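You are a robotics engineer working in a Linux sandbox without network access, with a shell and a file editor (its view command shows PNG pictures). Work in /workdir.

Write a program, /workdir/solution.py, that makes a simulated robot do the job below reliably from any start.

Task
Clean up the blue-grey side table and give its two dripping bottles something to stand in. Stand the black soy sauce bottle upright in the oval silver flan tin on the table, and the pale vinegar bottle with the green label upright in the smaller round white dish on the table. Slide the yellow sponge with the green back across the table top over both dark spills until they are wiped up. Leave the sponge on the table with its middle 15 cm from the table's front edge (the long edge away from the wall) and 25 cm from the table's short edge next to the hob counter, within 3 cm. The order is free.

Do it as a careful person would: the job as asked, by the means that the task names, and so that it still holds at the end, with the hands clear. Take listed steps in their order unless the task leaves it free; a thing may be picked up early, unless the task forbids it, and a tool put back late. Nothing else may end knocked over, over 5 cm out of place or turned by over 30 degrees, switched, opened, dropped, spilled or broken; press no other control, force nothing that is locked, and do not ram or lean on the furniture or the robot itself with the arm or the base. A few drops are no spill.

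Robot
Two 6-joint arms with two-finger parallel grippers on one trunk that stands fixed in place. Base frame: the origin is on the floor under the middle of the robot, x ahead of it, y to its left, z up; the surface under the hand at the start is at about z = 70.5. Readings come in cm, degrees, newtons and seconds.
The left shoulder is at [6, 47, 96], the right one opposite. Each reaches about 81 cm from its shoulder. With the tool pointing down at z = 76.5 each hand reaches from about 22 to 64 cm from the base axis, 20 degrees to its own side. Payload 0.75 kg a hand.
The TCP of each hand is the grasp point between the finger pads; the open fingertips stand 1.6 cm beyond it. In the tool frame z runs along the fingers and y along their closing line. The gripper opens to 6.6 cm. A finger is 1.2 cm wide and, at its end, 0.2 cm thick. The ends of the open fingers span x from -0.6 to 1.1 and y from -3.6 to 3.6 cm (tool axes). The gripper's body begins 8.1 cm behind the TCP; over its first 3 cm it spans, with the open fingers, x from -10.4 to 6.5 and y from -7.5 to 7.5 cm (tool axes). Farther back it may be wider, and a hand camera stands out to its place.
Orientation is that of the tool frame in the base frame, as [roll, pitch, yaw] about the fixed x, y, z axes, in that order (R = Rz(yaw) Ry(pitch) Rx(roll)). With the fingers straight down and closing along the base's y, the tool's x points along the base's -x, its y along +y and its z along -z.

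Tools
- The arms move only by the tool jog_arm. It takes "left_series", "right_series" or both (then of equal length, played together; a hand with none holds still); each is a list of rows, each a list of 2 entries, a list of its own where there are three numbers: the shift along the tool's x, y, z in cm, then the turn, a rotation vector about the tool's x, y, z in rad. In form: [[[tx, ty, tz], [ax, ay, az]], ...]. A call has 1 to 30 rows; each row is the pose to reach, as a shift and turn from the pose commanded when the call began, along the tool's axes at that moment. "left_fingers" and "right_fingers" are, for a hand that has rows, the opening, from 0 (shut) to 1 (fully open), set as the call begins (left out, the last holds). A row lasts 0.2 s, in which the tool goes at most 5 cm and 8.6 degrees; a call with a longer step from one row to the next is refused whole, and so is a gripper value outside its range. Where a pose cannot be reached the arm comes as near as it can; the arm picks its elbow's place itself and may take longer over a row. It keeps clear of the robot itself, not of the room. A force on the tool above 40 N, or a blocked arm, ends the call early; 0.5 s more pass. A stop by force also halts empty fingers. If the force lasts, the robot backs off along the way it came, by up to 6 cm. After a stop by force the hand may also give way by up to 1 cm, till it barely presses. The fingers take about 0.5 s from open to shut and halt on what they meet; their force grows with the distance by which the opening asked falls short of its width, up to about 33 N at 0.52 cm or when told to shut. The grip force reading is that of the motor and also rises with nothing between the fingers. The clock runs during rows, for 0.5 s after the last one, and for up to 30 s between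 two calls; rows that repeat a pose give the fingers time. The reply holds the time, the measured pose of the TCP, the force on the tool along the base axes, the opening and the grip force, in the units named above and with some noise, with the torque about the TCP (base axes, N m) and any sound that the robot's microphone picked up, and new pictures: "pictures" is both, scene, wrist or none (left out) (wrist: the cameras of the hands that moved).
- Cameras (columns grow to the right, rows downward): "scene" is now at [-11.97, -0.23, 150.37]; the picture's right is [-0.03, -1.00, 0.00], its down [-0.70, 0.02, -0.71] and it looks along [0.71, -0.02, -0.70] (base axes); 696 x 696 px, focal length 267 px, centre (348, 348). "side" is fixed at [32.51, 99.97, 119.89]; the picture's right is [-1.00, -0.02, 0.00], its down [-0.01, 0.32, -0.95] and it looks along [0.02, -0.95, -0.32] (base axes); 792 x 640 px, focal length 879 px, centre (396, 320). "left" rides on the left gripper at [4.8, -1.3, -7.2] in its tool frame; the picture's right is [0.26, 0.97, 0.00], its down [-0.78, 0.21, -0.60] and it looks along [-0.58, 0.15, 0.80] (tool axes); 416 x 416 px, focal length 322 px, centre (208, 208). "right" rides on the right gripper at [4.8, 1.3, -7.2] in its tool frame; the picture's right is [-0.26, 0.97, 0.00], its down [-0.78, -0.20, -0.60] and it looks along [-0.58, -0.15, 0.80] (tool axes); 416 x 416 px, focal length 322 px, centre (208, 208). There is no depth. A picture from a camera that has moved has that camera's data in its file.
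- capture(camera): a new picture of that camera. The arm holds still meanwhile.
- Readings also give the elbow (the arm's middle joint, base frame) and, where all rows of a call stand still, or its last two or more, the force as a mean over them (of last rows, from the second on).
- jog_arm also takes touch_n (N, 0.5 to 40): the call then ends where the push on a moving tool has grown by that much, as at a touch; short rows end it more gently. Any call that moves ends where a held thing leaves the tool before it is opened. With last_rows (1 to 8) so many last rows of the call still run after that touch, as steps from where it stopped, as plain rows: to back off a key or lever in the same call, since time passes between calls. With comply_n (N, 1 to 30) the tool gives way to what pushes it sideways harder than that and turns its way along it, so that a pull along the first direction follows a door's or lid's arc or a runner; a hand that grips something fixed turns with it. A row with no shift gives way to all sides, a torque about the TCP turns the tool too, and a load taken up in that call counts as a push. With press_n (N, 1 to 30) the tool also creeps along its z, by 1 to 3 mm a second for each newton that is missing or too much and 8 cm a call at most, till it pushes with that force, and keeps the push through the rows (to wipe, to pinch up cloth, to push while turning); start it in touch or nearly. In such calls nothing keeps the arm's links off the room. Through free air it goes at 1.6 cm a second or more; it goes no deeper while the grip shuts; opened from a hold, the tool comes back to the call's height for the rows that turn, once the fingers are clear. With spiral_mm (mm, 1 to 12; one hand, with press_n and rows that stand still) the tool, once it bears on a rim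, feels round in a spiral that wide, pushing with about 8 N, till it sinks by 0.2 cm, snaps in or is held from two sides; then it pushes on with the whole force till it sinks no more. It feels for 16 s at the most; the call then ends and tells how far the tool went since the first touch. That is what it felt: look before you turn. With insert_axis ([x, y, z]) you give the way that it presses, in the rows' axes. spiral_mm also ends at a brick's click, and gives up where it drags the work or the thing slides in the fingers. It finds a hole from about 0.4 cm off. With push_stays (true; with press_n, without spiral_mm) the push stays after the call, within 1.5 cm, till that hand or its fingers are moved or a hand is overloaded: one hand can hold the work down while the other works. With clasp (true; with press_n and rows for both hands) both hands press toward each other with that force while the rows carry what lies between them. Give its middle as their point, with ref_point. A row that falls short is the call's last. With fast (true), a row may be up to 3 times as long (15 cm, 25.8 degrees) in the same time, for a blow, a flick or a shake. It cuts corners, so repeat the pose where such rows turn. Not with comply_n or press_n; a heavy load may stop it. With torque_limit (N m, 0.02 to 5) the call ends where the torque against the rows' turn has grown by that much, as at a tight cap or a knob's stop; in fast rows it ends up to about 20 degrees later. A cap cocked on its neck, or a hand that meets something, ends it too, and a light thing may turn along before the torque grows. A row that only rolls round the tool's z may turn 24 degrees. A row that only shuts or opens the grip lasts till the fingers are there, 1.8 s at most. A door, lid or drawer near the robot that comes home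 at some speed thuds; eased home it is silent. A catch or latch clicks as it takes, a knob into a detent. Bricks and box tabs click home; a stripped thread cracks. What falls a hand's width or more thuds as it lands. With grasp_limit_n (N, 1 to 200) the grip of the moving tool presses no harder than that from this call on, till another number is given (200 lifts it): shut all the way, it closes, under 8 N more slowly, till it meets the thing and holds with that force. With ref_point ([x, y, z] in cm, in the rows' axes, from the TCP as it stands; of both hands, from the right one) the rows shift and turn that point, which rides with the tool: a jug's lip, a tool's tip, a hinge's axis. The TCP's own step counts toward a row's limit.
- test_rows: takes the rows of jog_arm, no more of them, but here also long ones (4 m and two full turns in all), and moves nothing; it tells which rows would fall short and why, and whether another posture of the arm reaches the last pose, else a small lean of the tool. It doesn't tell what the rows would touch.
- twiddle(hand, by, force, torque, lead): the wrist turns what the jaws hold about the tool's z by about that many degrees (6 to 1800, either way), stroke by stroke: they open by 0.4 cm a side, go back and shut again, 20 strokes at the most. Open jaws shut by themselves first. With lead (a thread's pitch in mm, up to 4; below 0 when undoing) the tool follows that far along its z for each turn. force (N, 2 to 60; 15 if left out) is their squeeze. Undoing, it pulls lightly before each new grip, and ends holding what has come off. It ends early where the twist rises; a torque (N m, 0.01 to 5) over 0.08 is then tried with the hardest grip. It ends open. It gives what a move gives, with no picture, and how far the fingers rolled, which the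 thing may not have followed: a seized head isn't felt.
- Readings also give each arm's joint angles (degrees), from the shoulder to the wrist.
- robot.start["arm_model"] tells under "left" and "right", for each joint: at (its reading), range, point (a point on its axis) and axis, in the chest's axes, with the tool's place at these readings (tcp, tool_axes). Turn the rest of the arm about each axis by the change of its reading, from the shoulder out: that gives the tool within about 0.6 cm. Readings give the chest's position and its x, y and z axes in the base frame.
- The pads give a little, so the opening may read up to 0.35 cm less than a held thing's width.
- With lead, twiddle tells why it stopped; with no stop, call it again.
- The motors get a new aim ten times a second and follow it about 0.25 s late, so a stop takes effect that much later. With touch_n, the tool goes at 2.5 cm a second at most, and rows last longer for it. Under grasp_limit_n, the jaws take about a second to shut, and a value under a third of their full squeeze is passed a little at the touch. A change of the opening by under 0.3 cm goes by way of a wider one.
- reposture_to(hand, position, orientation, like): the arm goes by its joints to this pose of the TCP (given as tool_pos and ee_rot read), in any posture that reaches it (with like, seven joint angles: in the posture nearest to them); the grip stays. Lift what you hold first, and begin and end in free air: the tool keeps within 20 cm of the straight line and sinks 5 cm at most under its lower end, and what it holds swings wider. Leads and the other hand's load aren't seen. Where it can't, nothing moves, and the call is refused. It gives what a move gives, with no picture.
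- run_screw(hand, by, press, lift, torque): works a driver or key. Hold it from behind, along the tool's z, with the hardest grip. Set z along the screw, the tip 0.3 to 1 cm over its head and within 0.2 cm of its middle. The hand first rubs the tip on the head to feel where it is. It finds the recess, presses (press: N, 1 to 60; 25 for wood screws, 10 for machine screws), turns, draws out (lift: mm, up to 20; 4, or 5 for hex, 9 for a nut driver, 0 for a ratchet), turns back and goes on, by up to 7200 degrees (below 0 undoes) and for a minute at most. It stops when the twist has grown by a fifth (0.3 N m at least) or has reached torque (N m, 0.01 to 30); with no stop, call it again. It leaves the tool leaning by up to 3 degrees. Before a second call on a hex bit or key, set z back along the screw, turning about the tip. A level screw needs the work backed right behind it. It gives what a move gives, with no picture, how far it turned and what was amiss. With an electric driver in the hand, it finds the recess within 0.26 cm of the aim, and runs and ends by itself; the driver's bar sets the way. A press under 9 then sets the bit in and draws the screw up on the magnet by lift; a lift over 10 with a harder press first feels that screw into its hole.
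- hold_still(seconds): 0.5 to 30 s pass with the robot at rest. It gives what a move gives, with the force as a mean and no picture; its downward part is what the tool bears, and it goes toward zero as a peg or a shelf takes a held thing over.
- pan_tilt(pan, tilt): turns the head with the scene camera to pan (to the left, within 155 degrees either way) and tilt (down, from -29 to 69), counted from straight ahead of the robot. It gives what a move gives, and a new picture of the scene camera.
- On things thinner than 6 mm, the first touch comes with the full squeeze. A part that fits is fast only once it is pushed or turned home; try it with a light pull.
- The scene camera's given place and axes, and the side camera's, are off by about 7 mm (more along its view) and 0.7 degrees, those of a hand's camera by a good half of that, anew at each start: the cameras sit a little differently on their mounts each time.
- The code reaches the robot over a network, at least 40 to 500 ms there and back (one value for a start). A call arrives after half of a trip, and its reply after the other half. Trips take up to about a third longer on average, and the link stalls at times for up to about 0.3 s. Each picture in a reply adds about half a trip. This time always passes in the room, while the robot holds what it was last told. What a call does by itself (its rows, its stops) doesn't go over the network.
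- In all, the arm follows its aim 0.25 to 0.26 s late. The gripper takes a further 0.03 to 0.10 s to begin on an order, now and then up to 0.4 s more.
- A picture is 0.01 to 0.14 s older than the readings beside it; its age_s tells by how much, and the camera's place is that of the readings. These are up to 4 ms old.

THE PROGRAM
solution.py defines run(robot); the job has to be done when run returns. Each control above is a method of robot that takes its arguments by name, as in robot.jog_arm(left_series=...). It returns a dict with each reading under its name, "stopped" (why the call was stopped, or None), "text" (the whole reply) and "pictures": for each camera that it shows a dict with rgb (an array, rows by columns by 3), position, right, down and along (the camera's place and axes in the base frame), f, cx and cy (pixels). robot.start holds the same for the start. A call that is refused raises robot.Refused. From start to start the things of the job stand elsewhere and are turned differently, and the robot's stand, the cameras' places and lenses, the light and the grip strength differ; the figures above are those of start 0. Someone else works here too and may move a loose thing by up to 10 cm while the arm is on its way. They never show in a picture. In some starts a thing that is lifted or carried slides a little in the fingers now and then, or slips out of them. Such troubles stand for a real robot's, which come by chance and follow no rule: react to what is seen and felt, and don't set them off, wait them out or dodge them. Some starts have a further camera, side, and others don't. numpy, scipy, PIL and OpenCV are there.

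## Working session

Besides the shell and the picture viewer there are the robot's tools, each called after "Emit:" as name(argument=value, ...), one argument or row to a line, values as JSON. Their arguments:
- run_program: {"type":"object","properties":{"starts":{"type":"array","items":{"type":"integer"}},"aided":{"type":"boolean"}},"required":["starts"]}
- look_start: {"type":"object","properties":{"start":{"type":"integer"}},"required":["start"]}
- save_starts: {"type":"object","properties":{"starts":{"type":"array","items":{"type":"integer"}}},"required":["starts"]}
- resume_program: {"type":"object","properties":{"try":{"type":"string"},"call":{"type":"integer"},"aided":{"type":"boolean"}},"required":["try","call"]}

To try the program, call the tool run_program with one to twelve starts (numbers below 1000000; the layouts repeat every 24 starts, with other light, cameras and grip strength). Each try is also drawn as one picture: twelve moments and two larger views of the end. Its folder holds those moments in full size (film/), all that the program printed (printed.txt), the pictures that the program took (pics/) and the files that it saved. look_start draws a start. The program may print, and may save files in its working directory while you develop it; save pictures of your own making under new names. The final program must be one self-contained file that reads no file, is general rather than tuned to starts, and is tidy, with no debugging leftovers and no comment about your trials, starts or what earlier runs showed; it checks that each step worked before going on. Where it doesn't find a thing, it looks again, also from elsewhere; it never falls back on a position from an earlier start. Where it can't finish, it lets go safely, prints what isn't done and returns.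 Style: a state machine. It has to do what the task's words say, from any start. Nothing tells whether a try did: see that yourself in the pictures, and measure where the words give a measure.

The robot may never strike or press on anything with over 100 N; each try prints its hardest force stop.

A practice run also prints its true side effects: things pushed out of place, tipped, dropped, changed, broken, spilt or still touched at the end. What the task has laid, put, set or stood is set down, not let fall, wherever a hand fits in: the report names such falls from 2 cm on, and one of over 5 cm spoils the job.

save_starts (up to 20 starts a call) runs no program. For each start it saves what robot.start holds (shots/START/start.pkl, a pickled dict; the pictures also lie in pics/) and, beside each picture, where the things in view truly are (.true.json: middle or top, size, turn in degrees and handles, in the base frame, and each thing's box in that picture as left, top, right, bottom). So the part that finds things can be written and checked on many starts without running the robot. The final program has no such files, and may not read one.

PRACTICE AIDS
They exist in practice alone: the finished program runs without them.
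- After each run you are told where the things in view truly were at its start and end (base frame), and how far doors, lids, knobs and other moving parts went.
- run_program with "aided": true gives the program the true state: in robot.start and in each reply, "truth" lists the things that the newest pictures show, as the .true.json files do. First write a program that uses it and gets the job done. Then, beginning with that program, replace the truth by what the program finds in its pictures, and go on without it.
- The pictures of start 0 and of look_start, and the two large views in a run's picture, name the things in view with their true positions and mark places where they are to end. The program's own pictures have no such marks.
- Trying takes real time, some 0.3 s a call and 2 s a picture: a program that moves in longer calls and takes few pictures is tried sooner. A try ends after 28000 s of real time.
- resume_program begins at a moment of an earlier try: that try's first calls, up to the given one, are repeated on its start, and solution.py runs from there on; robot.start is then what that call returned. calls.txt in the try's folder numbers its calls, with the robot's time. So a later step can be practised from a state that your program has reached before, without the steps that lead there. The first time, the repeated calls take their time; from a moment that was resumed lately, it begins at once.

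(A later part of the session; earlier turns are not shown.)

```bash
cd /workdir; cat parts/30_table.py parts/50_hand.py
```

```text
# ---------------------------------------------------------------- what is on the table

CELL, STAIN_CELL = 0.5, 0.25
SPILL_COUNT = 2


def top_down_grid(pose, half_x, half_y, cell=CELL):
    xs, ys = np.meshgrid(np.arange(-half_x, half_x + 0.01, cell), np.arange(-half_y, half_y + 0.01, cell), indexing="ij")
    return pose.world(np.stack([xs, ys, 0 * xs], -1))


def overhead(view, image, grid):
    return sample(image.astype(np.float32), view.project(grid))


def locate_table(view, hidden):
    """The pose of the table's top, x toward the wall, or None."""
    light = view.tones["light"]
    plain = (light > 0.6) & (light < 1.7) & (np.abs(view.tones["warm"]) < 0.2 * light)
    guesses = []
    for yaw in range(-24, 25, 4):
        grid = top_down_grid(Pose(np.array([60.0, 0.0, TABLE_Z]), turn(yaw * UP)), 65, 95, 1.0)
        top = overhead(view, plain, grid) * view.inside(view.project(grid))
        kernel = np.pad(np.ones((int(TABLE_DEPTH) + 1, int(TABLE_LENGTH) - 1), np.float32), 4, constant_values=-1)
        kernel[8:-8, 8:-8] = kernel[:8] = 0
        score = cv2.filter2D(top, -1, kernel, borderType=cv2.BORDER_CONSTANT)
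        guesses.append((score.max(), Pose(grid[np.unravel_index(score.argmax(), score.shape)], turn(yaw * UP))))
    hidden = hidden | grow(view.colour("green"), 3)
    fits = []
    for _, pose in sorted(guesses, key=lambda guess: -guess[0])[:3]:
        sliding = freedom([5, 5, 0], [0, 0, 5])
        camera_play = freedom([0, 0, 0.6], [0.5, 0.5, 0], view.camera.pos - pose.pos)
        pose = fit_outline(view, table_outline, pose, sliding, 0, (9, 7), hidden, 5).pose
        fits.append(fit_outline(view, table_outline, pose, np.vstack([sliding, camera_play]), 0, (6, 4, 2, 2), hidden))
    fit = best_fit(fits)
    if fit.seen < 0.5 or fit.support < 0.5:
        return None
    mark = view.on_level(view.project(fit.pose.world(MARK)), TABLE_Z)
    return Pose(mark, turn(fit.pose.yaw * UP)) @ Pose(-MARK)


def bodies_of(name, pose):
    """A thing as convex bodies, each given by its points."""
    def round_body(*rings):
        return pose.world(np.vstack([ellipse(radius, radius, z, 16) for radius, z in rings]))

    if name in VESSEL_OF:
        shoulder = 15.2 if name == "soy" else 12.7
        return [round_body((BOTTLE_RADIUS, 0), (BOTTLE_RADIUS, shoulder), (1.3, shoulder + 3.3)),
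                round_body((CAP_RADIUS, shoulder), (CAP_RADIUS, BOTTLE_HEIGHT))]
    if name == "spare bottle":
        return [round_body((SPARE_BOTTLE_RADIUS, 0), (SPARE_BOTTLE_RADIUS, 11), (1.5, SPARE_BOTTLE_HEIGHT))]
    if name in VESSELS:
        a, b, height, _ = VESSELS[name]
        return [pose.world(np.vstack([ellipse(a + 0.2, b + 0.2, height, 24), ellipse(a - 0.5, b - 0.5, 0, 24)]))]
    if name == "sponge":
        return [pose.world(box(SPONGE_LENGTH / 2, SPONGE_WIDTH / 2, [0, SPONGE_HEIGHT]))]
    return [pose.world(box(CADDY_DEPTH / 2 + 1, CADDY_LENGTH / 2 + 1, [0, CADDY_HEIGHT]))]


def posts_of(name, pose):
    """A thing as upright cylinders: rows of x, y, top and radius."""
    if name in VESSEL_OF:
        posts = [(0, 0, 5, BOTTLE_RADIUS), (0, 0, 17, BOTTLE_RADIUS), (0, 0, BOTTLE_HEIGHT, CAP_RADIUS + 0.2)]
    elif name == "spare bottle":
        posts = [(0, 0, 14, SPARE_BOTTLE_RADIUS), (0, 0, SPARE_BOTTLE_HEIGHT, 2.0)]
    elif name in VESSELS:
        a, b, height, _ = VESSELS[name]
        posts = [(x, 0, height, b + 0.1) for x in {b - a, 0, a - b}]
    elif name == "sponge":
        posts = [(x, y, SPONGE_HEIGHT, 1.8) for x in (-3, 0, 3) for y in (-1.5, 1.5)]
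    else:
        posts = [(x, y, CADDY_HEIGHT, 3.2) for x in (-2.5, 2.5) for y in np.linspace(-8.5, 8.5, 5)]
    posts = np.array(posts, float)
    return np.column_stack([pose.world(posts[:, :3]), posts[:, 3]])


def top_looks(colour, view, name, pose, hidden):
    """Whether what shows of a flat thing's top has mostly this colour."""
    body = bodies_of(name, pose)[0]
    top = view.cover(body[body[:, 2] > body[:, 2].mean()]) & ~hidden
    return top.any() and view.colour(colour)[top].mean() > 0.55


def stains(view, table, hidden):
    """Patches that are darker and browner than the table around them; shadows are bluer."""
    grid = top_down_grid(table, TABLE_DEPTH / 2 - 1, TABLE_LENGTH / 2 - 2, STAIN_CELL)
    rgb = overhead(view, view.rgb, grid)
    around = cv2.medianBlur(np.uint8(np.clip(rgb * 100, 0, 255)), 61) / 100
    red, _, blue = np.moveaxis(rgb / np.maximum(around, 0.75), -1, 0)
    stained = (blue < 0.65) & (red > 1.1 * blue + 0.02)
    stained &= (overhead(view, hidden, grid) == 0) & view.inside(view.project(grid))
    return [grid[cells[:, 1], cells[:, 0]] for cells in blobs(stained, 8)]


def film_contrast(view, spill):
    """How much the colour still changes across the border that a spill had."""
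    middle, ways = spill.mean(0), ellipse(1, 1, 0, 36)
    border = middle + ways * np.max((spill - middle) @ ways.T, 0)[:, None]
    inner, outer = (sum(sample(view.rgb, view.project(border + side * step * ways)) for step in (0.7, 1.0, 1.3))
                    for side in (-1, 1))
    return np.abs(np.median(inner / np.maximum(outer, 1e-3), 0) - 1).max()


class Table:
    """The table and the latest knowledge of what stands on it."""

    def __init__(self, pose):
        self.pose, self.mark = pose, pose.world(MARK)
        self.grid = top_down_grid(pose, TABLE_DEPTH / 2, TABLE_LENGTH / 2)
        self.things = {}
        self.rim_seen = dict.fromkeys(VESSELS, 0.0)
        self.spills, self.wiped = [], []

    def imagine(self, name, point):
        """The same table with one thing moved."""
        table = copy(self)
        table.things = {**self.things, name: Pose(point)}
        return table

    def inset(self, points):
        """How far points lie inside the table's edges."""
        return np.min([TABLE_DEPTH / 2, TABLE_LENGTH / 2] - np.abs(self.pose.local(points)[..., :2]), -1)

    def posts(self, *without):
        posts = [posts_of(name, pose) for name, pose in self.things.items() if name not in without]
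        return np.vstack(posts + [np.empty((0, 4))])

    def clearance(self, balls, *without):
        """The least gap between the balls and the things on the table."""
        posts = self.posts(*without)
        across, over = norm(balls[:, None, :2] - posts[:, :2]) - posts[:, 3], balls[:, 2:3] - posts[:, 2]
        return np.min(np.hypot(np.maximum(across, 0), np.maximum(over, 0)) - balls[:, 3:], initial=np.inf)

    def spots(self, near, spacing):
        points = top_down_grid(self.pose, TABLE_DEPTH / 2 - 7, TABLE_LENGTH / 2 - 10, spacing).reshape(-1, 3)
        return points[np.argsort(sum(norm(points - point) for point in near))]

    def free_spots(self, name, near, spacing=3):
        """Places where a thing can be put down, the nearest first."""
        spots = [at_height(near, TABLE_Z), *self.spots([near], spacing)]
        return [spot for spot in spots if self.inset(spot) > 5 and self.clearance(np.append(spot, 0)[None], name) > 7]

    def covered(self, view, *names):
        bodies = [body for name in names if name in self.things for body in bodies_of(name, self.things[name])]
        return grow(view.cover(*bodies), 2)

    def screened(self, view, name, point):
        """The pixels covered by the other bottles that stand nearer to the camera than a point."""
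        def distance(place):
            return norm((place - view.camera.pos)[:2])

        bottles = {*VESSEL_OF, "spare bottle"} & self.things.keys() - {name}
        return self.covered(view, *(other for other in bottles if distance(self.things[other].pos) < distance(point) - 2))

    def holds(self, vessel, bottle):
        if vessel not in self.things or bottle not in self.things:
            return False
        foot = self.things[vessel].local(self.things[bottle].pos)
        return bool(norm(foot[:2] / (np.array(VESSELS[vessel][:2]) - BOTTLE_RADIUS + 1.2)) < 1)

    def placed(self, bottle):
        return self.holds(VESSEL_OF[bottle], bottle) and lean_of(self.things[bottle].rot[:, 2]) < 5.5

    def sponge_at_mark(self):
        return "sponge" in self.things and norm(self.things["sponge"].pos - self.mark) < 1.7

    def spills_wiped(self):
        return len(self.wiped) == SPILL_COUNT

    def jobs(self):
        """The things that still have to be handled; a bottle that crowds the spills comes first."""
        sponge = [] if self.spills_wiped() and self.sponge_at_mark() else ["sponge"]
        return sorted(sponge + [name for name in VESSEL_OF if not self.placed(name)], key=self.crowds_spills, reverse=True)

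    def crowds_spills(self, name):
        if name == "sponge" or name not in self.things or self.goal(name) is None or not self.spills:
            return False
        now, later = (norm(np.vstack(self.spills) - point).min() for point in (self.things[name].pos, self.goal(name)))
        return now < min(later, 16)

    def goal(self, name):
        """Where a thing has to end, or None while its vessel has not been found."""
        if name == "sponge":
            return self.mark
        return self.things[VESSEL_OF[name]].pos if VESSEL_OF[name] in self.things else None

    def missing(self):
        names = [name for name in (*VESSEL_OF, *VESSELS, "sponge") if name not in self.things]
        return names + ["spill"] * (SPILL_COUNT - len(self.spills) - len(self.wiped))

    def survey(self, view, hidden, held=None):
        """Bring everything up to date but the held thing; `hidden` masks the robot."""
        hidden = hidden | self.covered(view, held)
        for name in VESSEL_OF:
            if name != held:
                self.find_bottle(view, name, hidden)
        hidden = hidden | self.covered(view, *VESSEL_OF, "spare bottle")
        if held != "sponge":
            self.find_sponge(view, hidden | self.covered(view, "caddy"))
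        hidden = hidden | self.covered(view, "sponge")
        self.find_vessels(view, hidden, held)
        if "spill" in self.missing():
            self.find_spills(view, hidden | self.covered(view, *VESSELS, "caddy"))

    def add_missing(self, view, hidden):
        """Take from another camera's view those missing things that it shows plainly."""
        other = Table(self.pose)
        other.things = {name: pose for name, pose in self.things.items() if name in ("caddy", "spare bottle")}
        other.survey(view, hidden)
        for name in other.things.keys() & self.missing():
            if other.rim_seen.get(name, 1) > 0.6:
                self.things[name] = other.things[name]

    def record(self, name, fit, view, outline, hidden):
        """Take a good fit; without one, keep the last place only while it is out of sight."""
        out_of_sight = name in self.things and trace(view, outline, self.things[name], hidden)[1] < 0.6
        if fit.support > 0.65 and fit.seen > (0.6 if out_of_sight else 0.3) and self.believable(name, fit):
            self.things[name] = fit.pose
        elif not out_of_sight:
            self.things.pop(name, None)

    def near_last_place(self, name, pose, distance):
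        return name in self.things and norm(pose.pos - self.things[name].pos) < distance

    def believable(self, name, fit):
        """Far from its last place, a thing has to be seen plainly."""
        return name not in self.things or self.near_last_place(name, fit.pose, 14) or min(fit.seen, fit.support) > 0.85

    def find_clutter(self, view):
        """The spare bottle and the caddy, which only have to be kept clear of."""
        for pixels in blobs(view.colour("yellow"), 15):
            cap = view.on_level(pixels.mean(0), TABLE_Z + SPARE_BOTTLE_HEIGHT - 0.8)
            bottle = Pose(at_height(cap, TABLE_Z))
            body = view.cover(*bodies_of("spare bottle", bottle))
            cap_sized = len(pixels) < 2.5 * CAP_AREA * view.scale(cap) ** 2
            if self.inset(cap) > 0 and cap_sized and np.sum(view.tones["cool"][body] > 0.5) >= 12:
                self.things["spare bottle"] = bottle
                break
        for pixels in blobs(view.colour("green"), 800)[:1]:
            lowest = [(column, pixels[pixels[:, 0] == column, 1].max()) for column in np.unique(pixels[:, 0])]
            x, y, _ = self.pose.local(view.on_level(lowest, TABLE_Z)).T
            ends = np.percentile(y[x < np.median(x) + 1.5], [0, 100])
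            if ends[1] - ends[0] > 0.75 * CADDY_LENGTH or "caddy" not in self.things:
                self.things["caddy"] = self.pose @ Pose(np.array([np.median(x) + CADDY_DEPTH / 2, ends.mean(), 0]))

    def bottle_guesses(self, view):
        """A bottle under each red cap: on the table, or with its foot in a vessel close by."""
        for pixels in blobs(view.colour("red"), 15)[:6]:
            cap = view.on_level(pixels.mean(0), TABLE_Z + CAP_LEVEL)
            if self.inset(cap) > -2:
                yield Pose(at_height(cap, TABLE_Z))
            for name in VESSELS.keys() & self.things.keys():
                axis = unit(cap - self.things[name].pos)
                if lean_of(axis) < 25:
                    yield Pose(self.things[name].pos, tilted_to(axis))

    def seat_at(self, point):
        return sum(VESSELS[name].seat for name in VESSELS.keys() & self.things.keys()
                   if norm((point - self.things[name].pos)[:2]) < 4.5)

    def find_bottle(self, view, name, hidden):
        fits = []
        for guess in [*self.bottle_guesses(view), *filter(None, [self.things.get(name)])]:
            seat = self.seat_at(guess.pos)
            pose = Pose(at_height(guess.pos, TABLE_Z + seat), guess.rot)
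            mask = hidden | self.screened(view, name, pose.pos)
            moves = freedom([2, 2, 0], [4, 4, 0] if seat else [1, 1, 0], CAP_LEVEL * UP)
            pose = fit_outline(view, partial(capped_bottle_outline, name), pose, moves, 0, (6, 4, 2, 2), mask).pose
            body = fit_outline(view, partial(bottle_outline, name), pose, freedom([0.05] * 3), 0, (2,), mask)
            fits.append(body._replace(pose=pose))
        if name in self.things:
            hidden = hidden | self.screened(view, name, self.things[name].pos)
        self.record(name, best_fit(fits), view, partial(bottle_outline, name), hidden)

    def placements(self, view, outline, hidden, yaws):
        """The likeliest poses on the table of a thing whose outline lies at one height."""
        edges = outline(100 * UP)
        points = np.vstack([edge.points for edge in edges])
        inward = np.vstack([unit(np.cross(UP, np.gradient(edge.points, axis=0))) for edge in edges])
        inward *= -np.sign(np.sum(inward * points, 1))[:, None]
        grid = self.grid + points[0, 2] * UP
        valid = (overhead(view, hidden, grid) == 0) * view.inside(view.project(grid))
        slope = np.stack(np.gradient(overhead(view, view.tones[edges[0].tone], grid)), -1)
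        slope /= np.hypot(norm(slope), edges[0].contrast / 2)[..., None]
        evidence = np.pad(np.insert(slope, 2, -0.5, -1) * valid[..., None], ((16, 16), (16, 16), (0, 0)))
        scores = np.zeros((len(yaws), *valid.shape))
        for score, yaw in zip(scores, yaws):
            cells = np.round(points @ turn(-yaw * UP) / CELL).astype(int) + 16
            for (i, j, _), normal in zip(cells, inward @ turn(-yaw * UP)):
                score += evidence[i:i + len(score), j:j + len(score[0])] @ (normal + UP) / len(points)
        poses = []
        while scores.max() > 0.02 and len(poses) < 4:
            k, i, j = np.unravel_index(scores.argmax(), scores.shape)
            poses.append(Pose(self.grid[i, j], self.pose.rot @ turn(yaws[k] * UP)))
            scores[:, norm(self.grid - self.grid[i, j]) < 5] = 0
        return poses

    def find_sponge(self, view, hidden):
        guesses = self.placements(view, sponge_outline, hidden, range(0, 180, 10))
        moves = freedom([1, 1, 0], [0, 0, 10])
        fit = best_fit(fit_outline(view, sponge_outline, pose, moves, hidden=hidden)
                       for pose in guesses if top_looks("green", view, "sponge", pose, hidden))
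        self.record("sponge", fit, view, sponge_outline, hidden)

    def vessel_options(self, view, name, hidden, held):
        """The places where a vessel may be, each with a score; the fit is None for 'nowhere'."""
        outline = partial(vessel_outline, name)
        moves = freedom([1, 1, 0], [0, 0, 10 * (name == "tin")])
        standing = [bottle for bottle in VESSEL_OF if bottle != held and bottle in self.things]
        options = [(0.0, None)]
        guesses = self.placements(view, outline, hidden, range(0, 180, 15) if name == "tin" else [0])
        if name in self.things:
            guesses.append(self.things[name])
            seen = trace(view, outline, self.things[name], hidden)[1]
            if seen < 0.25 or any(self.holds(name, bottle) for bottle in standing):
                options.append((0.01, Fit(self.things[name], 0.0, 0.0)))
        for guess in guesses:
            fit = fit_outline(view, outline, guess, moves, hidden=hidden)
            inside = [bottle for bottle in standing if self.near_last_place(bottle, fit.pose, 5.8)]
            possible = all(VESSEL_OF[bottle] == name and fit.seen > 0.35 for bottle in inside) and self.believable(name, fit)
            if possible and fit.support > 0.7 and fit.seen > 0.2 and top_looks("beige", view, name, fit.pose, hidden):
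                options.append((fit.seen * (fit.support - 0.6) + 0.05 * self.near_last_place(name, fit.pose, 0.5), fit))
        return options

    def find_vessels(self, view, hidden, held):
        pairs = product(*(self.vessel_options(view, name, hidden, held) for name in VESSELS))
        apart = [(a + b, (tin, dish)) for (a, tin), (b, dish) in pairs
                 if tin is None or dish is None or norm(tin.pose.pos - dish.pose.pos) > 6.5]
        for name, fit in zip(VESSELS, max(apart, key=lambda pair: pair[0])[1]):
            if fit is None:
                self.things.pop(name, None)
            elif fit.seen >= self.rim_seen[name] or not self.near_last_place(name, fit.pose, 0.5):
                self.things[name], self.rim_seen[name] = fit.pose, fit.seen

    def find_spills(self, view, hidden):
        def blueness(patch):
            return np.median(sample(view.rgb, view.project(patch))[:, 2])

        for patch in sorted(stains(view, self.pose, hidden), key=blueness):
            known = any(norm(patch.mean(0) - spill.mean(0)) < 5 for spill in self.spills + self.wiped)
            if "spill" in self.missing() and not known and 14 < len(patch) * STAIN_CELL ** 2 < 90 and blueness(patch) < 0.35:
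                self.spills.append(patch)

    def inspect_spills(self, view, hidden):
        """Count as wiped each spill whose place is in sight and shows neither stain nor film."""
        hidden = hidden | self.covered(view, *self.things)
        patches, spills, self.spills = stains(view, self.pose, grow(hidden, 3)), self.spills, []
        for spill in spills:
            left = [patch for patch in patches if norm(patch[:, None] - spill[::4]).min() < 1]
            out_of_sight = sample(hidden.astype(np.float32), view.project(spill)).mean() > 0.5
            if left or out_of_sight or film_contrast(view, spill) > 0.13:
                self.spills.append(np.vstack([spill, *left]))
            else:
                self.wiped.append(spill)


class HandCamera:
    """A hand's camera. The open fingers in its picture show how it sits on the hand."""

    def __init__(self, robot, arm):
        self.robot, self.arm = robot, arm
        picture = robot.start["pictures"][arm.name]
        self.white = View(picture).white
        self.given_mount = arm.reading.inverse() @ View.given_camera(picture)
        self.mount, self.support = self.given_mount, 0.65
        self.calibrate(picture)

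    def calibrate(self, picture):
        view, moves = View(picture, self.given_mount, self.white), freedom([0.3] * 3, [0.3] * 3)
        guesses = [Pose(depth * self.given_mount.rot[:, 2]) for depth in (-0.7, 0, 0.7)]
        fit = best_fit(fit_outline(view, finger_outline, pose, moves, 35, (10, 6, 3, 2), slack=2) for pose in guesses)
        if fit.support > self.support:
            self.mount, self.support = fit.pose.inverse() @ self.given_mount, fit.support

    def look(self, shrink=1):
        """A new view, and the mask of the fingers in it."""
        picture = self.robot.capture(camera=self.arm.name)["pictures"][self.arm.name]
        self.arm.reading = View.given_camera(picture) @ self.given_mount.inverse()
        if self.support < 0.85 and self.arm.width > FULL_OPENING - 0.1:
            self.calibrate(picture)
        picture = {"rgb": cv2.resize(picture["rgb"], None, None, 1 / shrink, 1 / shrink, cv2.INTER_AREA),
                   **{key: picture[key] / shrink for key in ("f", "cx", "cy")}}
        view = View(picture, self.arm.pose @ self.mount, self.white)
        finger = np.vstack([box(0.7, 0.25, [1.75]) + [0.5, 0.15, 0], box(2.2, 1.9, [-4.5]) + [0.5, 1.8, 0]])
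        fingers = [self.arm.pose.world((finger + [0, self.arm.width / 2, 0]) * [1, side, 1]) for side in (-1, 1)]
        return view, grow(view.cover(*fingers), 4 // shrink)

    def sight(self, view, hidden, outline, known, guesses, moves):
        """Learn where the hand truly is from a thing whose place the scene camera has given."""
        fit = best_fit(fit_outline(view, outline, pose, moves, 0, (20, 12, 7, 4, 3), hidden, 2) for pose in guesses)
        if fit.support < 0.6 or fit.seen < 0.5:
            raise Setback("the hand's camera does not show the thing where it was")
        if norm(fit.pose.pos - known.pos) > 4.5 or norm(turn_vector(fit.pose.rot @ known.rot.T)) > 15:
            raise Setback("the thing is no longer where it was")
        self.arm.pose = known @ fit.pose.inverse() @ self.arm.pose

    def cap_freedom(self, shift):
        """A cap's outline shows its place and how it leans sideways."""
        outward = turn(self.arm.bearing(self.arm.pose.pos) * UP)[:, 0]
        return np.vstack([freedom([shift] * 3), [0, 0, 0, *(4 * outward)]])

    def sight_cap(self, bottle):
        view, hidden = self.look()
        cap = bottle @ Pose(CAP_LEVEL * UP)
        guesses = [Pose(view.camera.pos + view.rays(pixels.mean(0)) * view.focal * (CAP_AREA / len(pixels)) ** 0.5, cap.rot)
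                   for pixels in blobs(view.colour("red"), 500)]
        guesses = sorted(guesses, key=lambda pose: norm(pose.pos - cap.pos))[:1]
        self.sight(view, hidden, partial(cap_outline, 0), cap, guesses, self.cap_freedom(1.5))

    def sight_sponge(self, sponge):
        view, hidden = self.look()
        places = [Pose(point, sponge.rot) for point in top_down_grid(sponge, 4, 4, 1).reshape(-1, 3)]
        green = view.colour("greenish") & ~hidden
        pad = box(SPONGE_LENGTH / 2, SPONGE_WIDTH / 2, [SPONGE_PAD_LEVEL, SPONGE_HEIGHT])
        places.sort(key=lambda pose: np.sum(0.5 - green[view.cover(pose.world(pad)) & ~hidden]))
        moves = freedom([1.5, 1.5, 0.3], [3, 3, 5], self.arm.pose.pos - sponge.pos)
        self.sight(view, hidden, sponge_outline, sponge, places[:4], moves)
        self.arm.error = Pose(self.arm.error.pos)

    def sponge_under_fingers(self):
        view, hidden = self.look()
        between = view.cover(self.arm.pose.world(FINGER_END) + ellipse(1.2, 1.2, 0.4, 12)) & ~hidden
        return between.any() and view.colour("greenish")[between].mean() > 0.6

    def held_cap(self, expected):
        """Where the held cap is in the tool frame."""
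        view, hidden = self.look()
        fit = fit_outline(view, partial(cap_outline, 0), self.arm.pose @ expected, self.cap_freedom(0.5),
                          45, (16, 10, 6, 3), hidden, 3)
        if fit.support < 0.5 or fit.seen < 0.2:
            raise Setback("the hand's camera does not show the cap between the fingers")
        return self.arm.pose.local(fit.pose.pos)
```

```bash
cd /workdir; cat parts/40_arm.py parts/60_plan.py
```

```text
# ---------------------------------------------------------------- the arms

UPPER_ARM, FOREARM, HAND_LENGTH = 30.59, 30.0, 20.0
EASY_REACH, WRIST_REACH = 51.0, 56.0
FULL_OPENING = 6.6
PAD, FINGER_END = np.array([0.35, 0.0, -0.3]), np.array([0.8, 0.0, 1.6])
TRANSIT_Z = TABLE_Z + BOTTLE_HEIGHT + 10
# Degrees that each joint, from the shoulder out, loses to gravity and to friction:
# always, per metre that the arm beyond it stands out, and per N m of load.
SAG = np.array([[0.0, 0.45, -0.1, 0.0, 0.0, 0.0], [0.0, 2.6, 1.6, 0.0, 1.0, 0.0], [0.0, 0.37, 0.12, 0.0, 1.0, 0.0]])
FRICTION = np.array([[0.17, 0.35, 0.37, 0.4, 0.2, 0.4], [0.0, 2.0, 0.0, 0.0, 0.0, 0.0], [0.0, 0.1, 0.0, 0.0, 0.0, 0.0]])


class Setback(Exception):
    """A step did not work out; the program recovers and looks again."""


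def hand_rotation(azimuth, pitch=90.0):
    """The fingers point `pitch` below the horizontal and close across `azimuth`."""
    return turn(azimuth * UP) @ turn([0, 90 + pitch, 0])


def pitch_of(hand):
    return lean_of(hand.rot[:, 2]) - 90


def above(pose):
    return Pose(at_height(pose.pos, max(pose.pos[2], TRANSIT_Z)), pose.rot)


def hand_balls(opening):
    """The hand as balls in the tool frame: rows of x, y, z and radius."""
    finger = ((0.5, 0.1, 1.0, 0.6), (0.4, 1.0, -1.5, 1.3), (0.3, 1.5, -4.8, 2.5))
    balls = [(x, side * (opening / 2 + y), z, radius) for x, y, z, radius in finger for side in (-1, 1)]
    balls += [(0, y, -9.5, 2.8) for y in np.linspace(-5.2, 5.2, 5)]
    balls += [(5.4, y, -8.2, 1.9) for y in (-1.3, 1.3)]
    return np.array(balls + [(-8.0, 0, -12.7, 3.3), (-2, 0, -13, 4), (0, 0, -17, 3.8), (0, 0, -HAND_LENGTH, 4)])


class Arm:
    """One arm. It takes and gives true poses and leads its soft joints so that they get there."""

    def __init__(self, robot, name):
        self.robot, self.name = robot, name
        chest = Pose(np.array(robot.start["chest position"]), np.array(robot.start["chest axes"]).T)
        self.shoulder = chest.world(robot.start["arm_model"][name]["point"][1])
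        self.extra_sag, self.extra_friction = np.zeros(6), np.zeros(6)
        self.load = 0.0
        self.error = Pose(np.zeros(3))
        self.read(robot.start)
        self.command, self.command_known = self.resting_command(), False
        self.home = self.raised(20, 26)

    def read(self, reply):
        rot = Rotation.from_euler("xyz", reply[f"{self.name}_ee_rot"], degrees=True).as_matrix()
        self.reading = Pose(np.array(reply[f"{self.name}_tool_pos"], float), rot)
        self.width, self.squeeze = reply[f"{self.name}_width"], reply[f"{self.name}_grip_force"]
        self.angles = list(reply[f"{self.name}_joint angles"])

    def resting_command(self):
        """The command under which the hand stays where it is and presses on nothing."""
        return self.pose_at(self.joints(self.reading) - self.losses(self.reading)[0])

    def stopped_command(self):
        """The command after a stop: the pose from which the hand has since sunk to its reading."""
        sag, friction = self.losses(self.reading)
        return self.pose_at(self.joints(self.reading) - np.clip(0, sag - friction, sag + friction))

    def raised(self, inward, distance):
        """A pose high above everything, fingers down, at an angle toward the robot's middle."""
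        azimuth = -np.sign(self.shoulder[1]) * inward
        return Pose(at_height(self.shoulder + distance * turn(azimuth * UP)[:, 0], TRANSIT_Z + 5), hand_rotation(azimuth))

    def bearing(self, point):
        return heading(point - self.shoulder)

    def with_error(self, pose, sign):
        plane = turn(self.bearing(pose.pos) * UP)
        return Pose(pose.pos + sign * self.error.pos, turn(sign * plane @ turn_vector(self.error.rot)) @ pose.rot)

    @property
    def pose(self):
        return self.with_error(self.reading, 1)

    @pose.setter
    def pose(self, seen):
        plane = turn(self.bearing(self.reading.pos) * UP)
        self.error = Pose(seen.pos - self.reading.pos, plane.T @ seen.rot @ self.reading.rot.T @ plane)

    def straightened(self, pose, about):
        """The pose turned about the vertical through a point until the fingers lie in the arm's plane."""
        for _ in range(3):
            aim = self.with_error(pose, -1)
            swing = turn(wrap(self.bearing(aim.pos) - heading(aim.rot[:, 2])) * UP)
            pose = Pose(about, swing) @ pose.shifted(-about)
        return pose

    def in_plane(self, pose):
        """The nearest pose with the fingers in the arm's plane; any other would spin a nearly straight wrist."""
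        across, fingers = turn(self.bearing(pose.pos) * UP)[:, 1], pose.rot[:, 2]
        return Pose(pose.pos, turn(np.degrees(np.arcsin(across @ fingers)) * unit(np.cross(across, fingers))) @ pose.rot)

    def wrist(self, pose):
        return pose.world(-HAND_LENGTH * UP)

    def elbow(self, pose):
        waist, lift = self.joints(pose)[:2]
        return self.shoulder + turn(waist * UP) @ turn([0, lift, 0]) @ (UPPER_ARM * UP)

    def joints(self, pose):
        span = self.wrist(pose) - self.shoulder
        length = np.clip(norm(span), 1, UPPER_ARM + FOREARM - 0.01)
        lift = lean_of(unit(span)) - corner_angle(UPPER_ARM, length, FOREARM)
        fold = 180 - corner_angle(UPPER_ARM, FOREARM, length)
        rot = turn([0, -lift - fold, 0]) @ turn(-heading(span) * UP) @ pose.rot
        roll = wrap(heading(rot[:, 2]), 180)
        rot = turn(-roll * UP) @ rot
        bend = heading(rot[[2, 0], 2])
        return np.array([heading(span), lift, fold, roll, bend, heading(turn([0, -bend, 0]) @ rot[:, 0])])

    def pose_at(self, joints):
        waist, lift, fold, roll, bend, twist = joints
        upper = turn(waist * UP) @ turn([0, lift, 0])
        lower = upper @ turn([0, fold, 0])
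        hand = lower @ turn(roll * UP) @ turn([0, bend, 0]) @ turn(twist * UP)
        return Pose(self.shoulder + (UPPER_ARM * upper + FOREARM * lower + HAND_LENGTH * hand) @ UP, hand)

    def stretch(self, pose):
        return norm(self.wrist(pose) - self.shoulder)

    def reaches(self, pose, spare=0.0):
        """Whether the arm can take a pose, and clears the robot's deck in it."""
        _, lift, _, _, bend, _ = self.joints(pose)
        if not (14 < self.stretch(pose) < WRIST_REACH - spare and lift < 78 and abs(bend) < 118):
            return False
        x, _, z, radius = self.balls(pose.shifted(-self.error.pos)).T
        return np.all(np.hypot(np.maximum(x - DECK_FRONT, 0), np.maximum(z - DECK_TOP, 0)) > radius + 0.3)

    def drawn_in(self, pose):
        """The pose, moved level toward the shoulder if it is out of reach."""
        span = self.wrist(pose) - self.shoulder
        excess = norm(span[:2]) - np.sqrt((WRIST_REACH - 1) ** 2 - span[2] ** 2)
        return pose.shifted(-max(excess, 0) * unit(at_height(span, 0)))

    def balls(self, pose, opening=FULL_OPENING):
        """The hand and forearm as balls in the base frame."""
        hand = hand_balls(opening)
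        forearm = np.linspace(self.wrist(pose), self.elbow(pose), 8)[1:]
        return np.vstack([np.column_stack([pose.world(hand[:, :3]), hand[:, 3]]), np.insert(forearm, 3, 3.8, 1)])

    def losses(self, pose):
        """By how many degrees each joint sags in a pose, and by how many it trails a motion."""
        outward = unit(at_height(self.wrist(pose) - self.shoulder, 0))
        elbow, wrist, hand = ([self.elbow(pose), self.wrist(pose), pose.pos] - self.shoulder) @ outward / 100
        causes = np.array([np.ones(6),
                           [0, (elbow + wrist + hand) / 3, (wrist + hand) / 2 - elbow, 0, hand - wrist, 0],
                           np.multiply([0, hand, hand - elbow, 0, hand - wrist, 0], self.load)])
        return np.sum(SAG * causes, 0) + self.extra_sag, np.sum(FRICTION * causes, 0) + self.extra_friction

    def between(self, start, end, pace):
        """Poses along a straight line, eased at both ends, about `pace` apart."""
        first, last = (turn(-self.bearing(pose.pos) * UP) @ pose.rot for pose in (start, end))
        spin = self.spin(end) - self.spin(start)
        tilt = turn_vector(last @ turn(-spin * UP) @ first.T)
        length = norm(end.pos - start.pos)
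        count = int(max(length / pace, 2.2 * length ** 0.5, np.hypot(spin, norm(tilt)) / 4.5)) + 1
        poses = []
        for share in (1 - np.cos(np.linspace(0, np.pi, count + 1)[1:])) / 2:
            pos = start.pos + share * (end.pos - start.pos)
            poses.append(Pose(pos, turn(self.bearing(pos) * UP) @ turn(share * tilt) @ first @ turn(share * spin * UP)))
        return poses

    def spin(self, pose):
        """How far the hand is turned about its fingers from the posture with a straight wrist."""
        return wrap(self.bearing(pose.pos) + 90 - heading(pose.rot[:, 1]))

    def move(self, *poses, pace=2.8, free=True):
        """Go through the poses on straight lines; `free` says that nothing is touched on arrival."""
        stops = [self.reading] + [self.with_error(pose, -1) for pose in poses]
        joints, sliding, commands = self.joints(self.reading), np.zeros(6), []
        for pose in (self.in_plane(pose) for leg in zip(stops, stops[1:]) for pose in self.between(*leg, pace)):
            before, joints = joints, self.joints(pose)
            sag, friction = self.losses(pose)
            sliding = np.clip(sliding + wrap(joints - before, 180) / (0.15 * friction), -1, 1)
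            commands.append(self.pose_at(joints - sag + sliding * friction))
        self.send(commands + commands[-1:])
        if free:
            miss = np.clip(wrap(self.joints(self.reading) - joints, 180), -1.5, 1.5) * (np.abs(sliding) > 0.9)
            miss[[3, 5]] *= abs(joints[4]) > 12
            self.extra_sag += 0.5 * miss
            self.extra_friction = np.clip(self.extra_friction - 0.25 * sliding * miss, -0.6 * FRICTION[0], FRICTION[0])

    def settle(self, pose, tolerance=0.15, pace=1.0):
        for _ in range(4):
            self.move(pose, pace=pace)
            if norm(self.pose.pos - pose.pos) < tolerance:
                return
        if norm(self.pose.pos - pose.pos) > 1.0:
            raise Setback(f"the {self.name} hand does not get where it is sent")

    def lower(self, pose, expected):
        """Go down from a pose in small steps until the hand stalls because it is borne."""
        for depth in np.arange(0.8, expected + 3, 0.8):
            before = self.pose.pos[2]
            self.move(pose.shifted(-depth * UP), pace=0.4, free=False)
            sunk = pose.pos[2] - self.pose.pos[2]
            if before - self.pose.pos[2] < 0.3 and depth - sunk > (0.55 if sunk > expected - 0.7 else 1.5):
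                return
        raise Setback(f"nothing bears what the {self.name} hand sets down")

    def park(self):
        """Rise clear of everything and leave the scene camera's view, with the fingers open."""
        if norm(self.pose.pos - self.home.pos) > 5:
            self.move(self.drawn_in(above(self.pose)), self.home)
        self.error = Pose(self.error.pos)
        if self.width < FULL_OPENING - 0.3:
            self.grip(1)
        if not self.command_known:
            angles = Rotation.from_matrix(self.home.rot).as_euler("xyz", degrees=True)
            self.command_known = True
            self.read(self.robot.reposture_to(hand=self.name, position=self.home.pos.tolist(),
                                              orientation=angles.tolist(), like=self.angles))
            self.command, self.extra_sag, self.extra_friction = self.home, np.zeros(6), np.zeros(6)

    def grip(self, opening):
        self.load = 0.0
        self.send([self.in_plane(self.resting_command())] * 4, **{f"{self.name}_fingers": opening})

    def send(self, commands, **options):
        steps = []
        for start, end in zip([self.command] + commands, commands):
            shift, swing = end.pos - start.pos, turn_vector(end.rot @ start.rot.T)
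            count = int(max(norm(shift) / 4.8, norm(swing) / 8.2)) + 1
            steps += [Pose(start.pos + s * shift, turn(s * swing) @ start.rot) for s in np.linspace(0, 1, count + 1)[1:]]
        while steps:
            rows, origin = [], self.command.inverse()
            while steps and len(rows) < 30 and (not rows or norm(rows[-1][1]) < 2.5):
                self.command = steps.pop(0)
                step = origin @ self.command
                rows.append([step.pos.tolist(), np.radians(turn_vector(step.rot)).tolist()])
            reply = self.robot.jog_arm(**{f"{self.name}_series": rows}, **options)
            self.read(reply)
            if reply["stopped"]:
                self.command, self.command_known = self.stopped_command(), False
                raise Setback(f"the {self.name} arm was stopped: {reply['stopped']}")
            if "out of reach" in reply["text"]:
                self.command_known = False
                miss = self.command.inverse() @ self.resting_command()
                if norm(miss.pos) > 2 or norm(turn_vector(miss.rot)) > 8:
                    self.command = self.resting_command()
                    raise Setback(f"the {self.name} hand cannot reach where it is sent")


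def robot_mask(view, arms):
    """The pixels of the scene camera that the robot's arms and deck cover."""
    upper_arms = [np.insert(np.linspace(arm.shoulder, arm.elbow(arm.pose), 6), 3, 6, 1) for arm in arms]
    balls = np.vstack(upper_arms + [arm.balls(arm.pose, arm.width) for arm in arms])
    deck = view.cover(box(7, 70, [DECK_TOP]) + [DECK_FRONT - 9, 0, 0])
    black = np.zeros(view.shape, bool)
    for pixels in blobs(view.colour("black"), 2500):
        black[pixels[:, 1], pixels[:, 0]] = True
    return view.cover_balls(balls[:, :3], balls[:, 3]) | deck | grow(black & grow(deck, 18), 2)


# ---------------------------------------------------------------- planning

Plan = namedtuple("Plan", "thing arm pitch goal")

MARGINS = (2.5, 1.3, 0.2)
CARRY_HEIGHT, NECK_LEVEL, NECK_WIDTH = 4.5, 20.3, 2.5
STAND_OFF = Pose(np.array([2.4, 0.0, -8.6]))
SPONGE_IN_VIEW = np.array([-3.5, 0.0, 10.0])
# The turning points of the strokes over a spill: outward from the shoulder, and across.
STROKES = ((2.4, 4.5), (2.4, -4.5), (0.8, 4.5), (-0.8, -4.5), (-2.4, 4.5), (-2.4, -4.5), (0.0, 4.5))
TACK_SLOPE, TACK_LENGTH = 1.5, 4.0


def first(options):
    return next(filter(None, options), None)


def facing(arm, point):
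    return Pose(point, turn(arm.bearing(point) * UP))


def along(points, spacing=2.0):
    """Points closely spaced along a path."""
    return np.vstack([np.linspace(a, b, int(norm(b - a) / spacing) + 2) for a, b in zip(points, points[1:])])


def find_route(table, start, goal, clearance, margin, leg=lambda start, end: [end]):
    """The points on the table through which a thing gets round the others to a goal, or None."""
    @lru_cache(None)
    def free(x, y):
        return clearance(np.array([x, y, TABLE_Z])) > needed

    if clearance(goal) < 0:
        return None
    needed = min(margin, max(clearance(start), 0) - 0.8, clearance(goal) - 0.8)
    for stops in [[goal]] + [[via, goal] for via in table.spots([start, goal], 4)[:70]]:
        route = [point for a, b in zip([start] + stops, stops) for point in leg(a, b)]
        if all(free(round(x), round(y)) for x, y, _ in along([start] + route)):
            return route
    return None


def neck_grasp(arm, bottle, pitch):
    neck = bottle.world(NECK_LEVEL * UP)
    return Pose(neck, hand_rotation(arm.bearing(neck), pitch)) @ Pose(-PAD)


def bottle_route(table, plan, goal, margin):
    def clearance(point):
        bottle = Pose(point + CARRY_HEIGHT * UP)
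        hand = neck_grasp(plan.arm, bottle, plan.pitch)
        if not plan.arm.reaches(hand, -3):
            return -np.inf
        return table.clearance(np.vstack([plan.arm.balls(hand, NECK_WIDTH), posts_of(plan.thing, bottle)]), plan.thing)

    return find_route(table, at_height(table.things[plan.thing].pos, TABLE_Z), goal, clearance, margin)


class Sliding:
    """The ways in which the sponge can be slid from where it lies, under two spread fingertips."""

    def __init__(self, table, plan):
        self.table, self.arm, self.pitch = table, plan.arm, plan.pitch
        self.start = table.things["sponge"].pos
        self.turned = facing(self.arm, self.start).inverse() @ table.things["sponge"]
        chord = 1 / np.max(np.abs(self.turned.rot[1, :2]) / [SPONGE_LENGTH, SPONGE_WIDTH])
        self.spread = float(np.clip(chord - 3.2, 3.4, 5.0))

    def sponge(self, point):
        return facing(self.arm, point) @ self.turned

    def hand(self, point, tool_point=FINGER_END):
        """The steepest hand in easy reach that has a point of its frame on the back of the sponge."""
        back, lever = point + SPONGE_HEIGHT * UP, tool_point + HAND_LENGTH * UP
        span = back - self.arm.shoulder
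        pitch = lean_of(unit(span)) - 90 + corner_angle(norm(span), norm(lever), EASY_REACH) - heading(lever[[2, 0]])
        return Pose(back, hand_rotation(self.arm.bearing(back), np.clip(pitch, 32, self.pitch))) @ Pose(-tool_point)

    def clearance(self, point):
        hand = self.hand(point)
        if self.table.inset(point) < 4.5 or not self.arm.reaches(hand, -3):
            return -np.inf
        sponge = posts_of("sponge", self.sponge(point)) - [0, 0, SPONGE_HEIGHT / 2, 0]
        return self.table.clearance(np.vstack([self.arm.balls(hand, self.spread), sponge]), "sponge")

    def tacks(self, start, end):
        """A zigzag that stays near the fingertips' line; pushed square to it, the sponge could roll over."""
        frame = facing(self.arm, (start + end) / 2)
        outward, across, _ = (end - start) @ frame.rot
        excess = max(abs(outward) - abs(across) / TACK_SLOPE, 0) / 2
        tack = frame.rot @ [np.copysign(excess, outward), -np.copysign(excess * TACK_SLOPE, across), 0]
        count = int(norm(tack) / TACK_LENGTH + 0.6)
        return [start + ((k + 0.5) * (end - start) + side * tack) / count for k in range(count) for side in (-0.5, 0.5)] + [end]

    def route(self, goal, margin):
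        return find_route(self.table, self.start, goal, self.clearance, margin, self.tacks)

    def wiping(self, spill, margin):
        """The route to a spill and to and fro over all of it, or None. Strokes are cut short where room lacks."""
        frame, strokes = facing(self.arm, spill.mean(0)), []
        for outward, across in STROKES:
            points = (frame.world([a * outward, b * across, 0]) for a in (1, 0.5, 0) for b in np.linspace(1, -0.2, 9))
            strokes += islice((point for point in points if self.clearance(point) > margin), 1)
        if len(strokes) < 4 or norm(spill[:, None] - along(strokes, 0.5)).min(1).max() > SPONGE_WIDTH / 2 - 0.3:
            return None
        route = self.route(strokes[0], margin)
        return route and route + strokes[1:]


class Planner:
    """Finds steps that are in reach, keep a margin from everything else and stay in the scene camera's view."""

    def __init__(self, arms, view, margin):
        self.arms, self.view, self.margin = arms, view, margin

    def allows(self, table, plan, poses):
        return (all(plan.arm.reaches(pose, self.margin - MARGINS[0]) for pose in poses)
                and all(table.clearance(plan.arm.balls(pose), plan.thing) > self.margin for pose in poses))

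    def step(self, table, name, goal):
        return self.sponge_step(table) if name == "sponge" else self.bottle_step(table, name, goal)

    def first_step(self, table, jobs):
        """The first step of an order in which all the jobs can be done."""
        for job in jobs:
            plan, rest = self.step(table, job, table.goal(job)), [other for other in jobs if other != job]
            if plan and (not rest or self.first_step(table.imagine(job, plan.goal), rest)):
                return plan
        return None

    def room_making_step(self, table, jobs):
        """Moving a bottle to a free spot, after which all the jobs can be done."""
        moves = [(norm(spot - table.things[name].pos), name, spot) for name in jobs if name in VESSEL_OF
                 for spot in table.free_spots(name, table.things[name].pos, 8)[:20]]
        for _, name, spot in sorted(moves, key=lambda move: move[0]):
            plan = self.bottle_step(table, name, spot)
            if plan and self.first_step(table.imagine(name, spot), jobs):
                return plan
        return None

    def bottle_step(self, table, name, goal):
        def awkwardness(plan):
            hands = (neck_grasp(plan.arm, Pose(point + CARRY_HEIGHT * UP), plan.pitch) for point in (bottle.pos, goal))
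            stretch = max(map(plan.arm.stretch, hands))
            return max(stretch - EASY_REACH, 0) + stretch / 50 + abs(plan.pitch - 45) / 15

        bottle = table.things[name]
        plans = [Plan(name, arm, pitch, goal) for arm, pitch in product(self.arms, (55, 48, 40, 32, 25, 18, 10))]
        for plan in sorted(plans, key=awkwardness):
            grasp, release = (neck_grasp(plan.arm, pose, plan.pitch) for pose in (bottle, Pose(goal)))
            lifted, hover = grasp.shifted(CARRY_HEIGHT * UP), release.shifted(CARRY_HEIGHT * UP)
            if (self.allows(table, plan, [hover, lifted, grasp @ STAND_OFF, grasp, release])
                    and self.in_sight(table, plan, hover) and bottle_route(table, plan, goal, self.margin)):
                return plan
        return None

    def in_sight(self, table, plan, hover):
        """Whether the scene camera sees enough of a bottle held over its vessel, and of the rim."""
        name, arm, _, goal = plan
        if not table.seat_at(goal) or self.margin == MARGINS[-1]:
            return True
        view, vessel, balls = self.view, VESSEL_OF[name], arm.balls(hover, NECK_WIDTH)
        bottle = Pose(goal + CARRY_HEIGHT * UP)
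        hidden = view.cover_balls(balls[:, :3], balls[:, 3]) | table.screened(view, name, goal)
        _, bottle_seen = trace(view, partial(bottle_outline, name), bottle, hidden)
        hidden |= table.imagine(name, bottle.pos).covered(view, name)
        _, rim_seen = trace(view, partial(vessel_outline, vessel), table.things[vessel], hidden)
        return bottle_seen > 0.5 and rim_seen > 0.3

    def sponge_step(self, table):
        arm = min(self.arms, key=lambda arm: norm(table.mark - arm.shoulder))
        for pitch in (90, 75, 60, 45):
            plan = Plan("sponge", arm, pitch, table.mark)
            sliding = Sliding(table, plan)
            if (self.allows(table, plan, [sliding.hand(sliding.start), sliding.hand(sliding.start, SPONGE_IN_VIEW)])
                    and all(sliding.wiping(spill, self.margin) for spill in table.spills)
                    and sliding.route(table.mark, self.margin)):
                return plan
        return None


def next_step(table, arms, view, jobs):
    """The next step of the order with the widest margin that lets all the jobs be done, else one of them."""
    planners = [Planner(arms, view, margin) for margin in MARGINS]
    for planner in planners:
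        plan = planner.first_step(table, jobs)
        if not plan and planner is not planners[0]:
            plan = planner.room_making_step(table, jobs)
        if plan:
            return first(wider.step(table, plan.thing, plan.goal) for wider in planners)
    return first(next_step(table, arms, view, [job]) for job in jobs) if len(jobs) > 1 else None


def uncovering_step(table, arms, view, name):
    """Moving a bottle well aside, since what is missing may stand behind it."""
    place = table.things[name].pos
    spots = [spot for spot in table.free_spots(name, place, 4) if abs(spot[1] - place[1]) > 9 and spot[0] < place[0] + 4]
    return first(Planner(arms, view, MARGINS[1]).bottle_step(table, name, spot) for spot in spots[:12])
```

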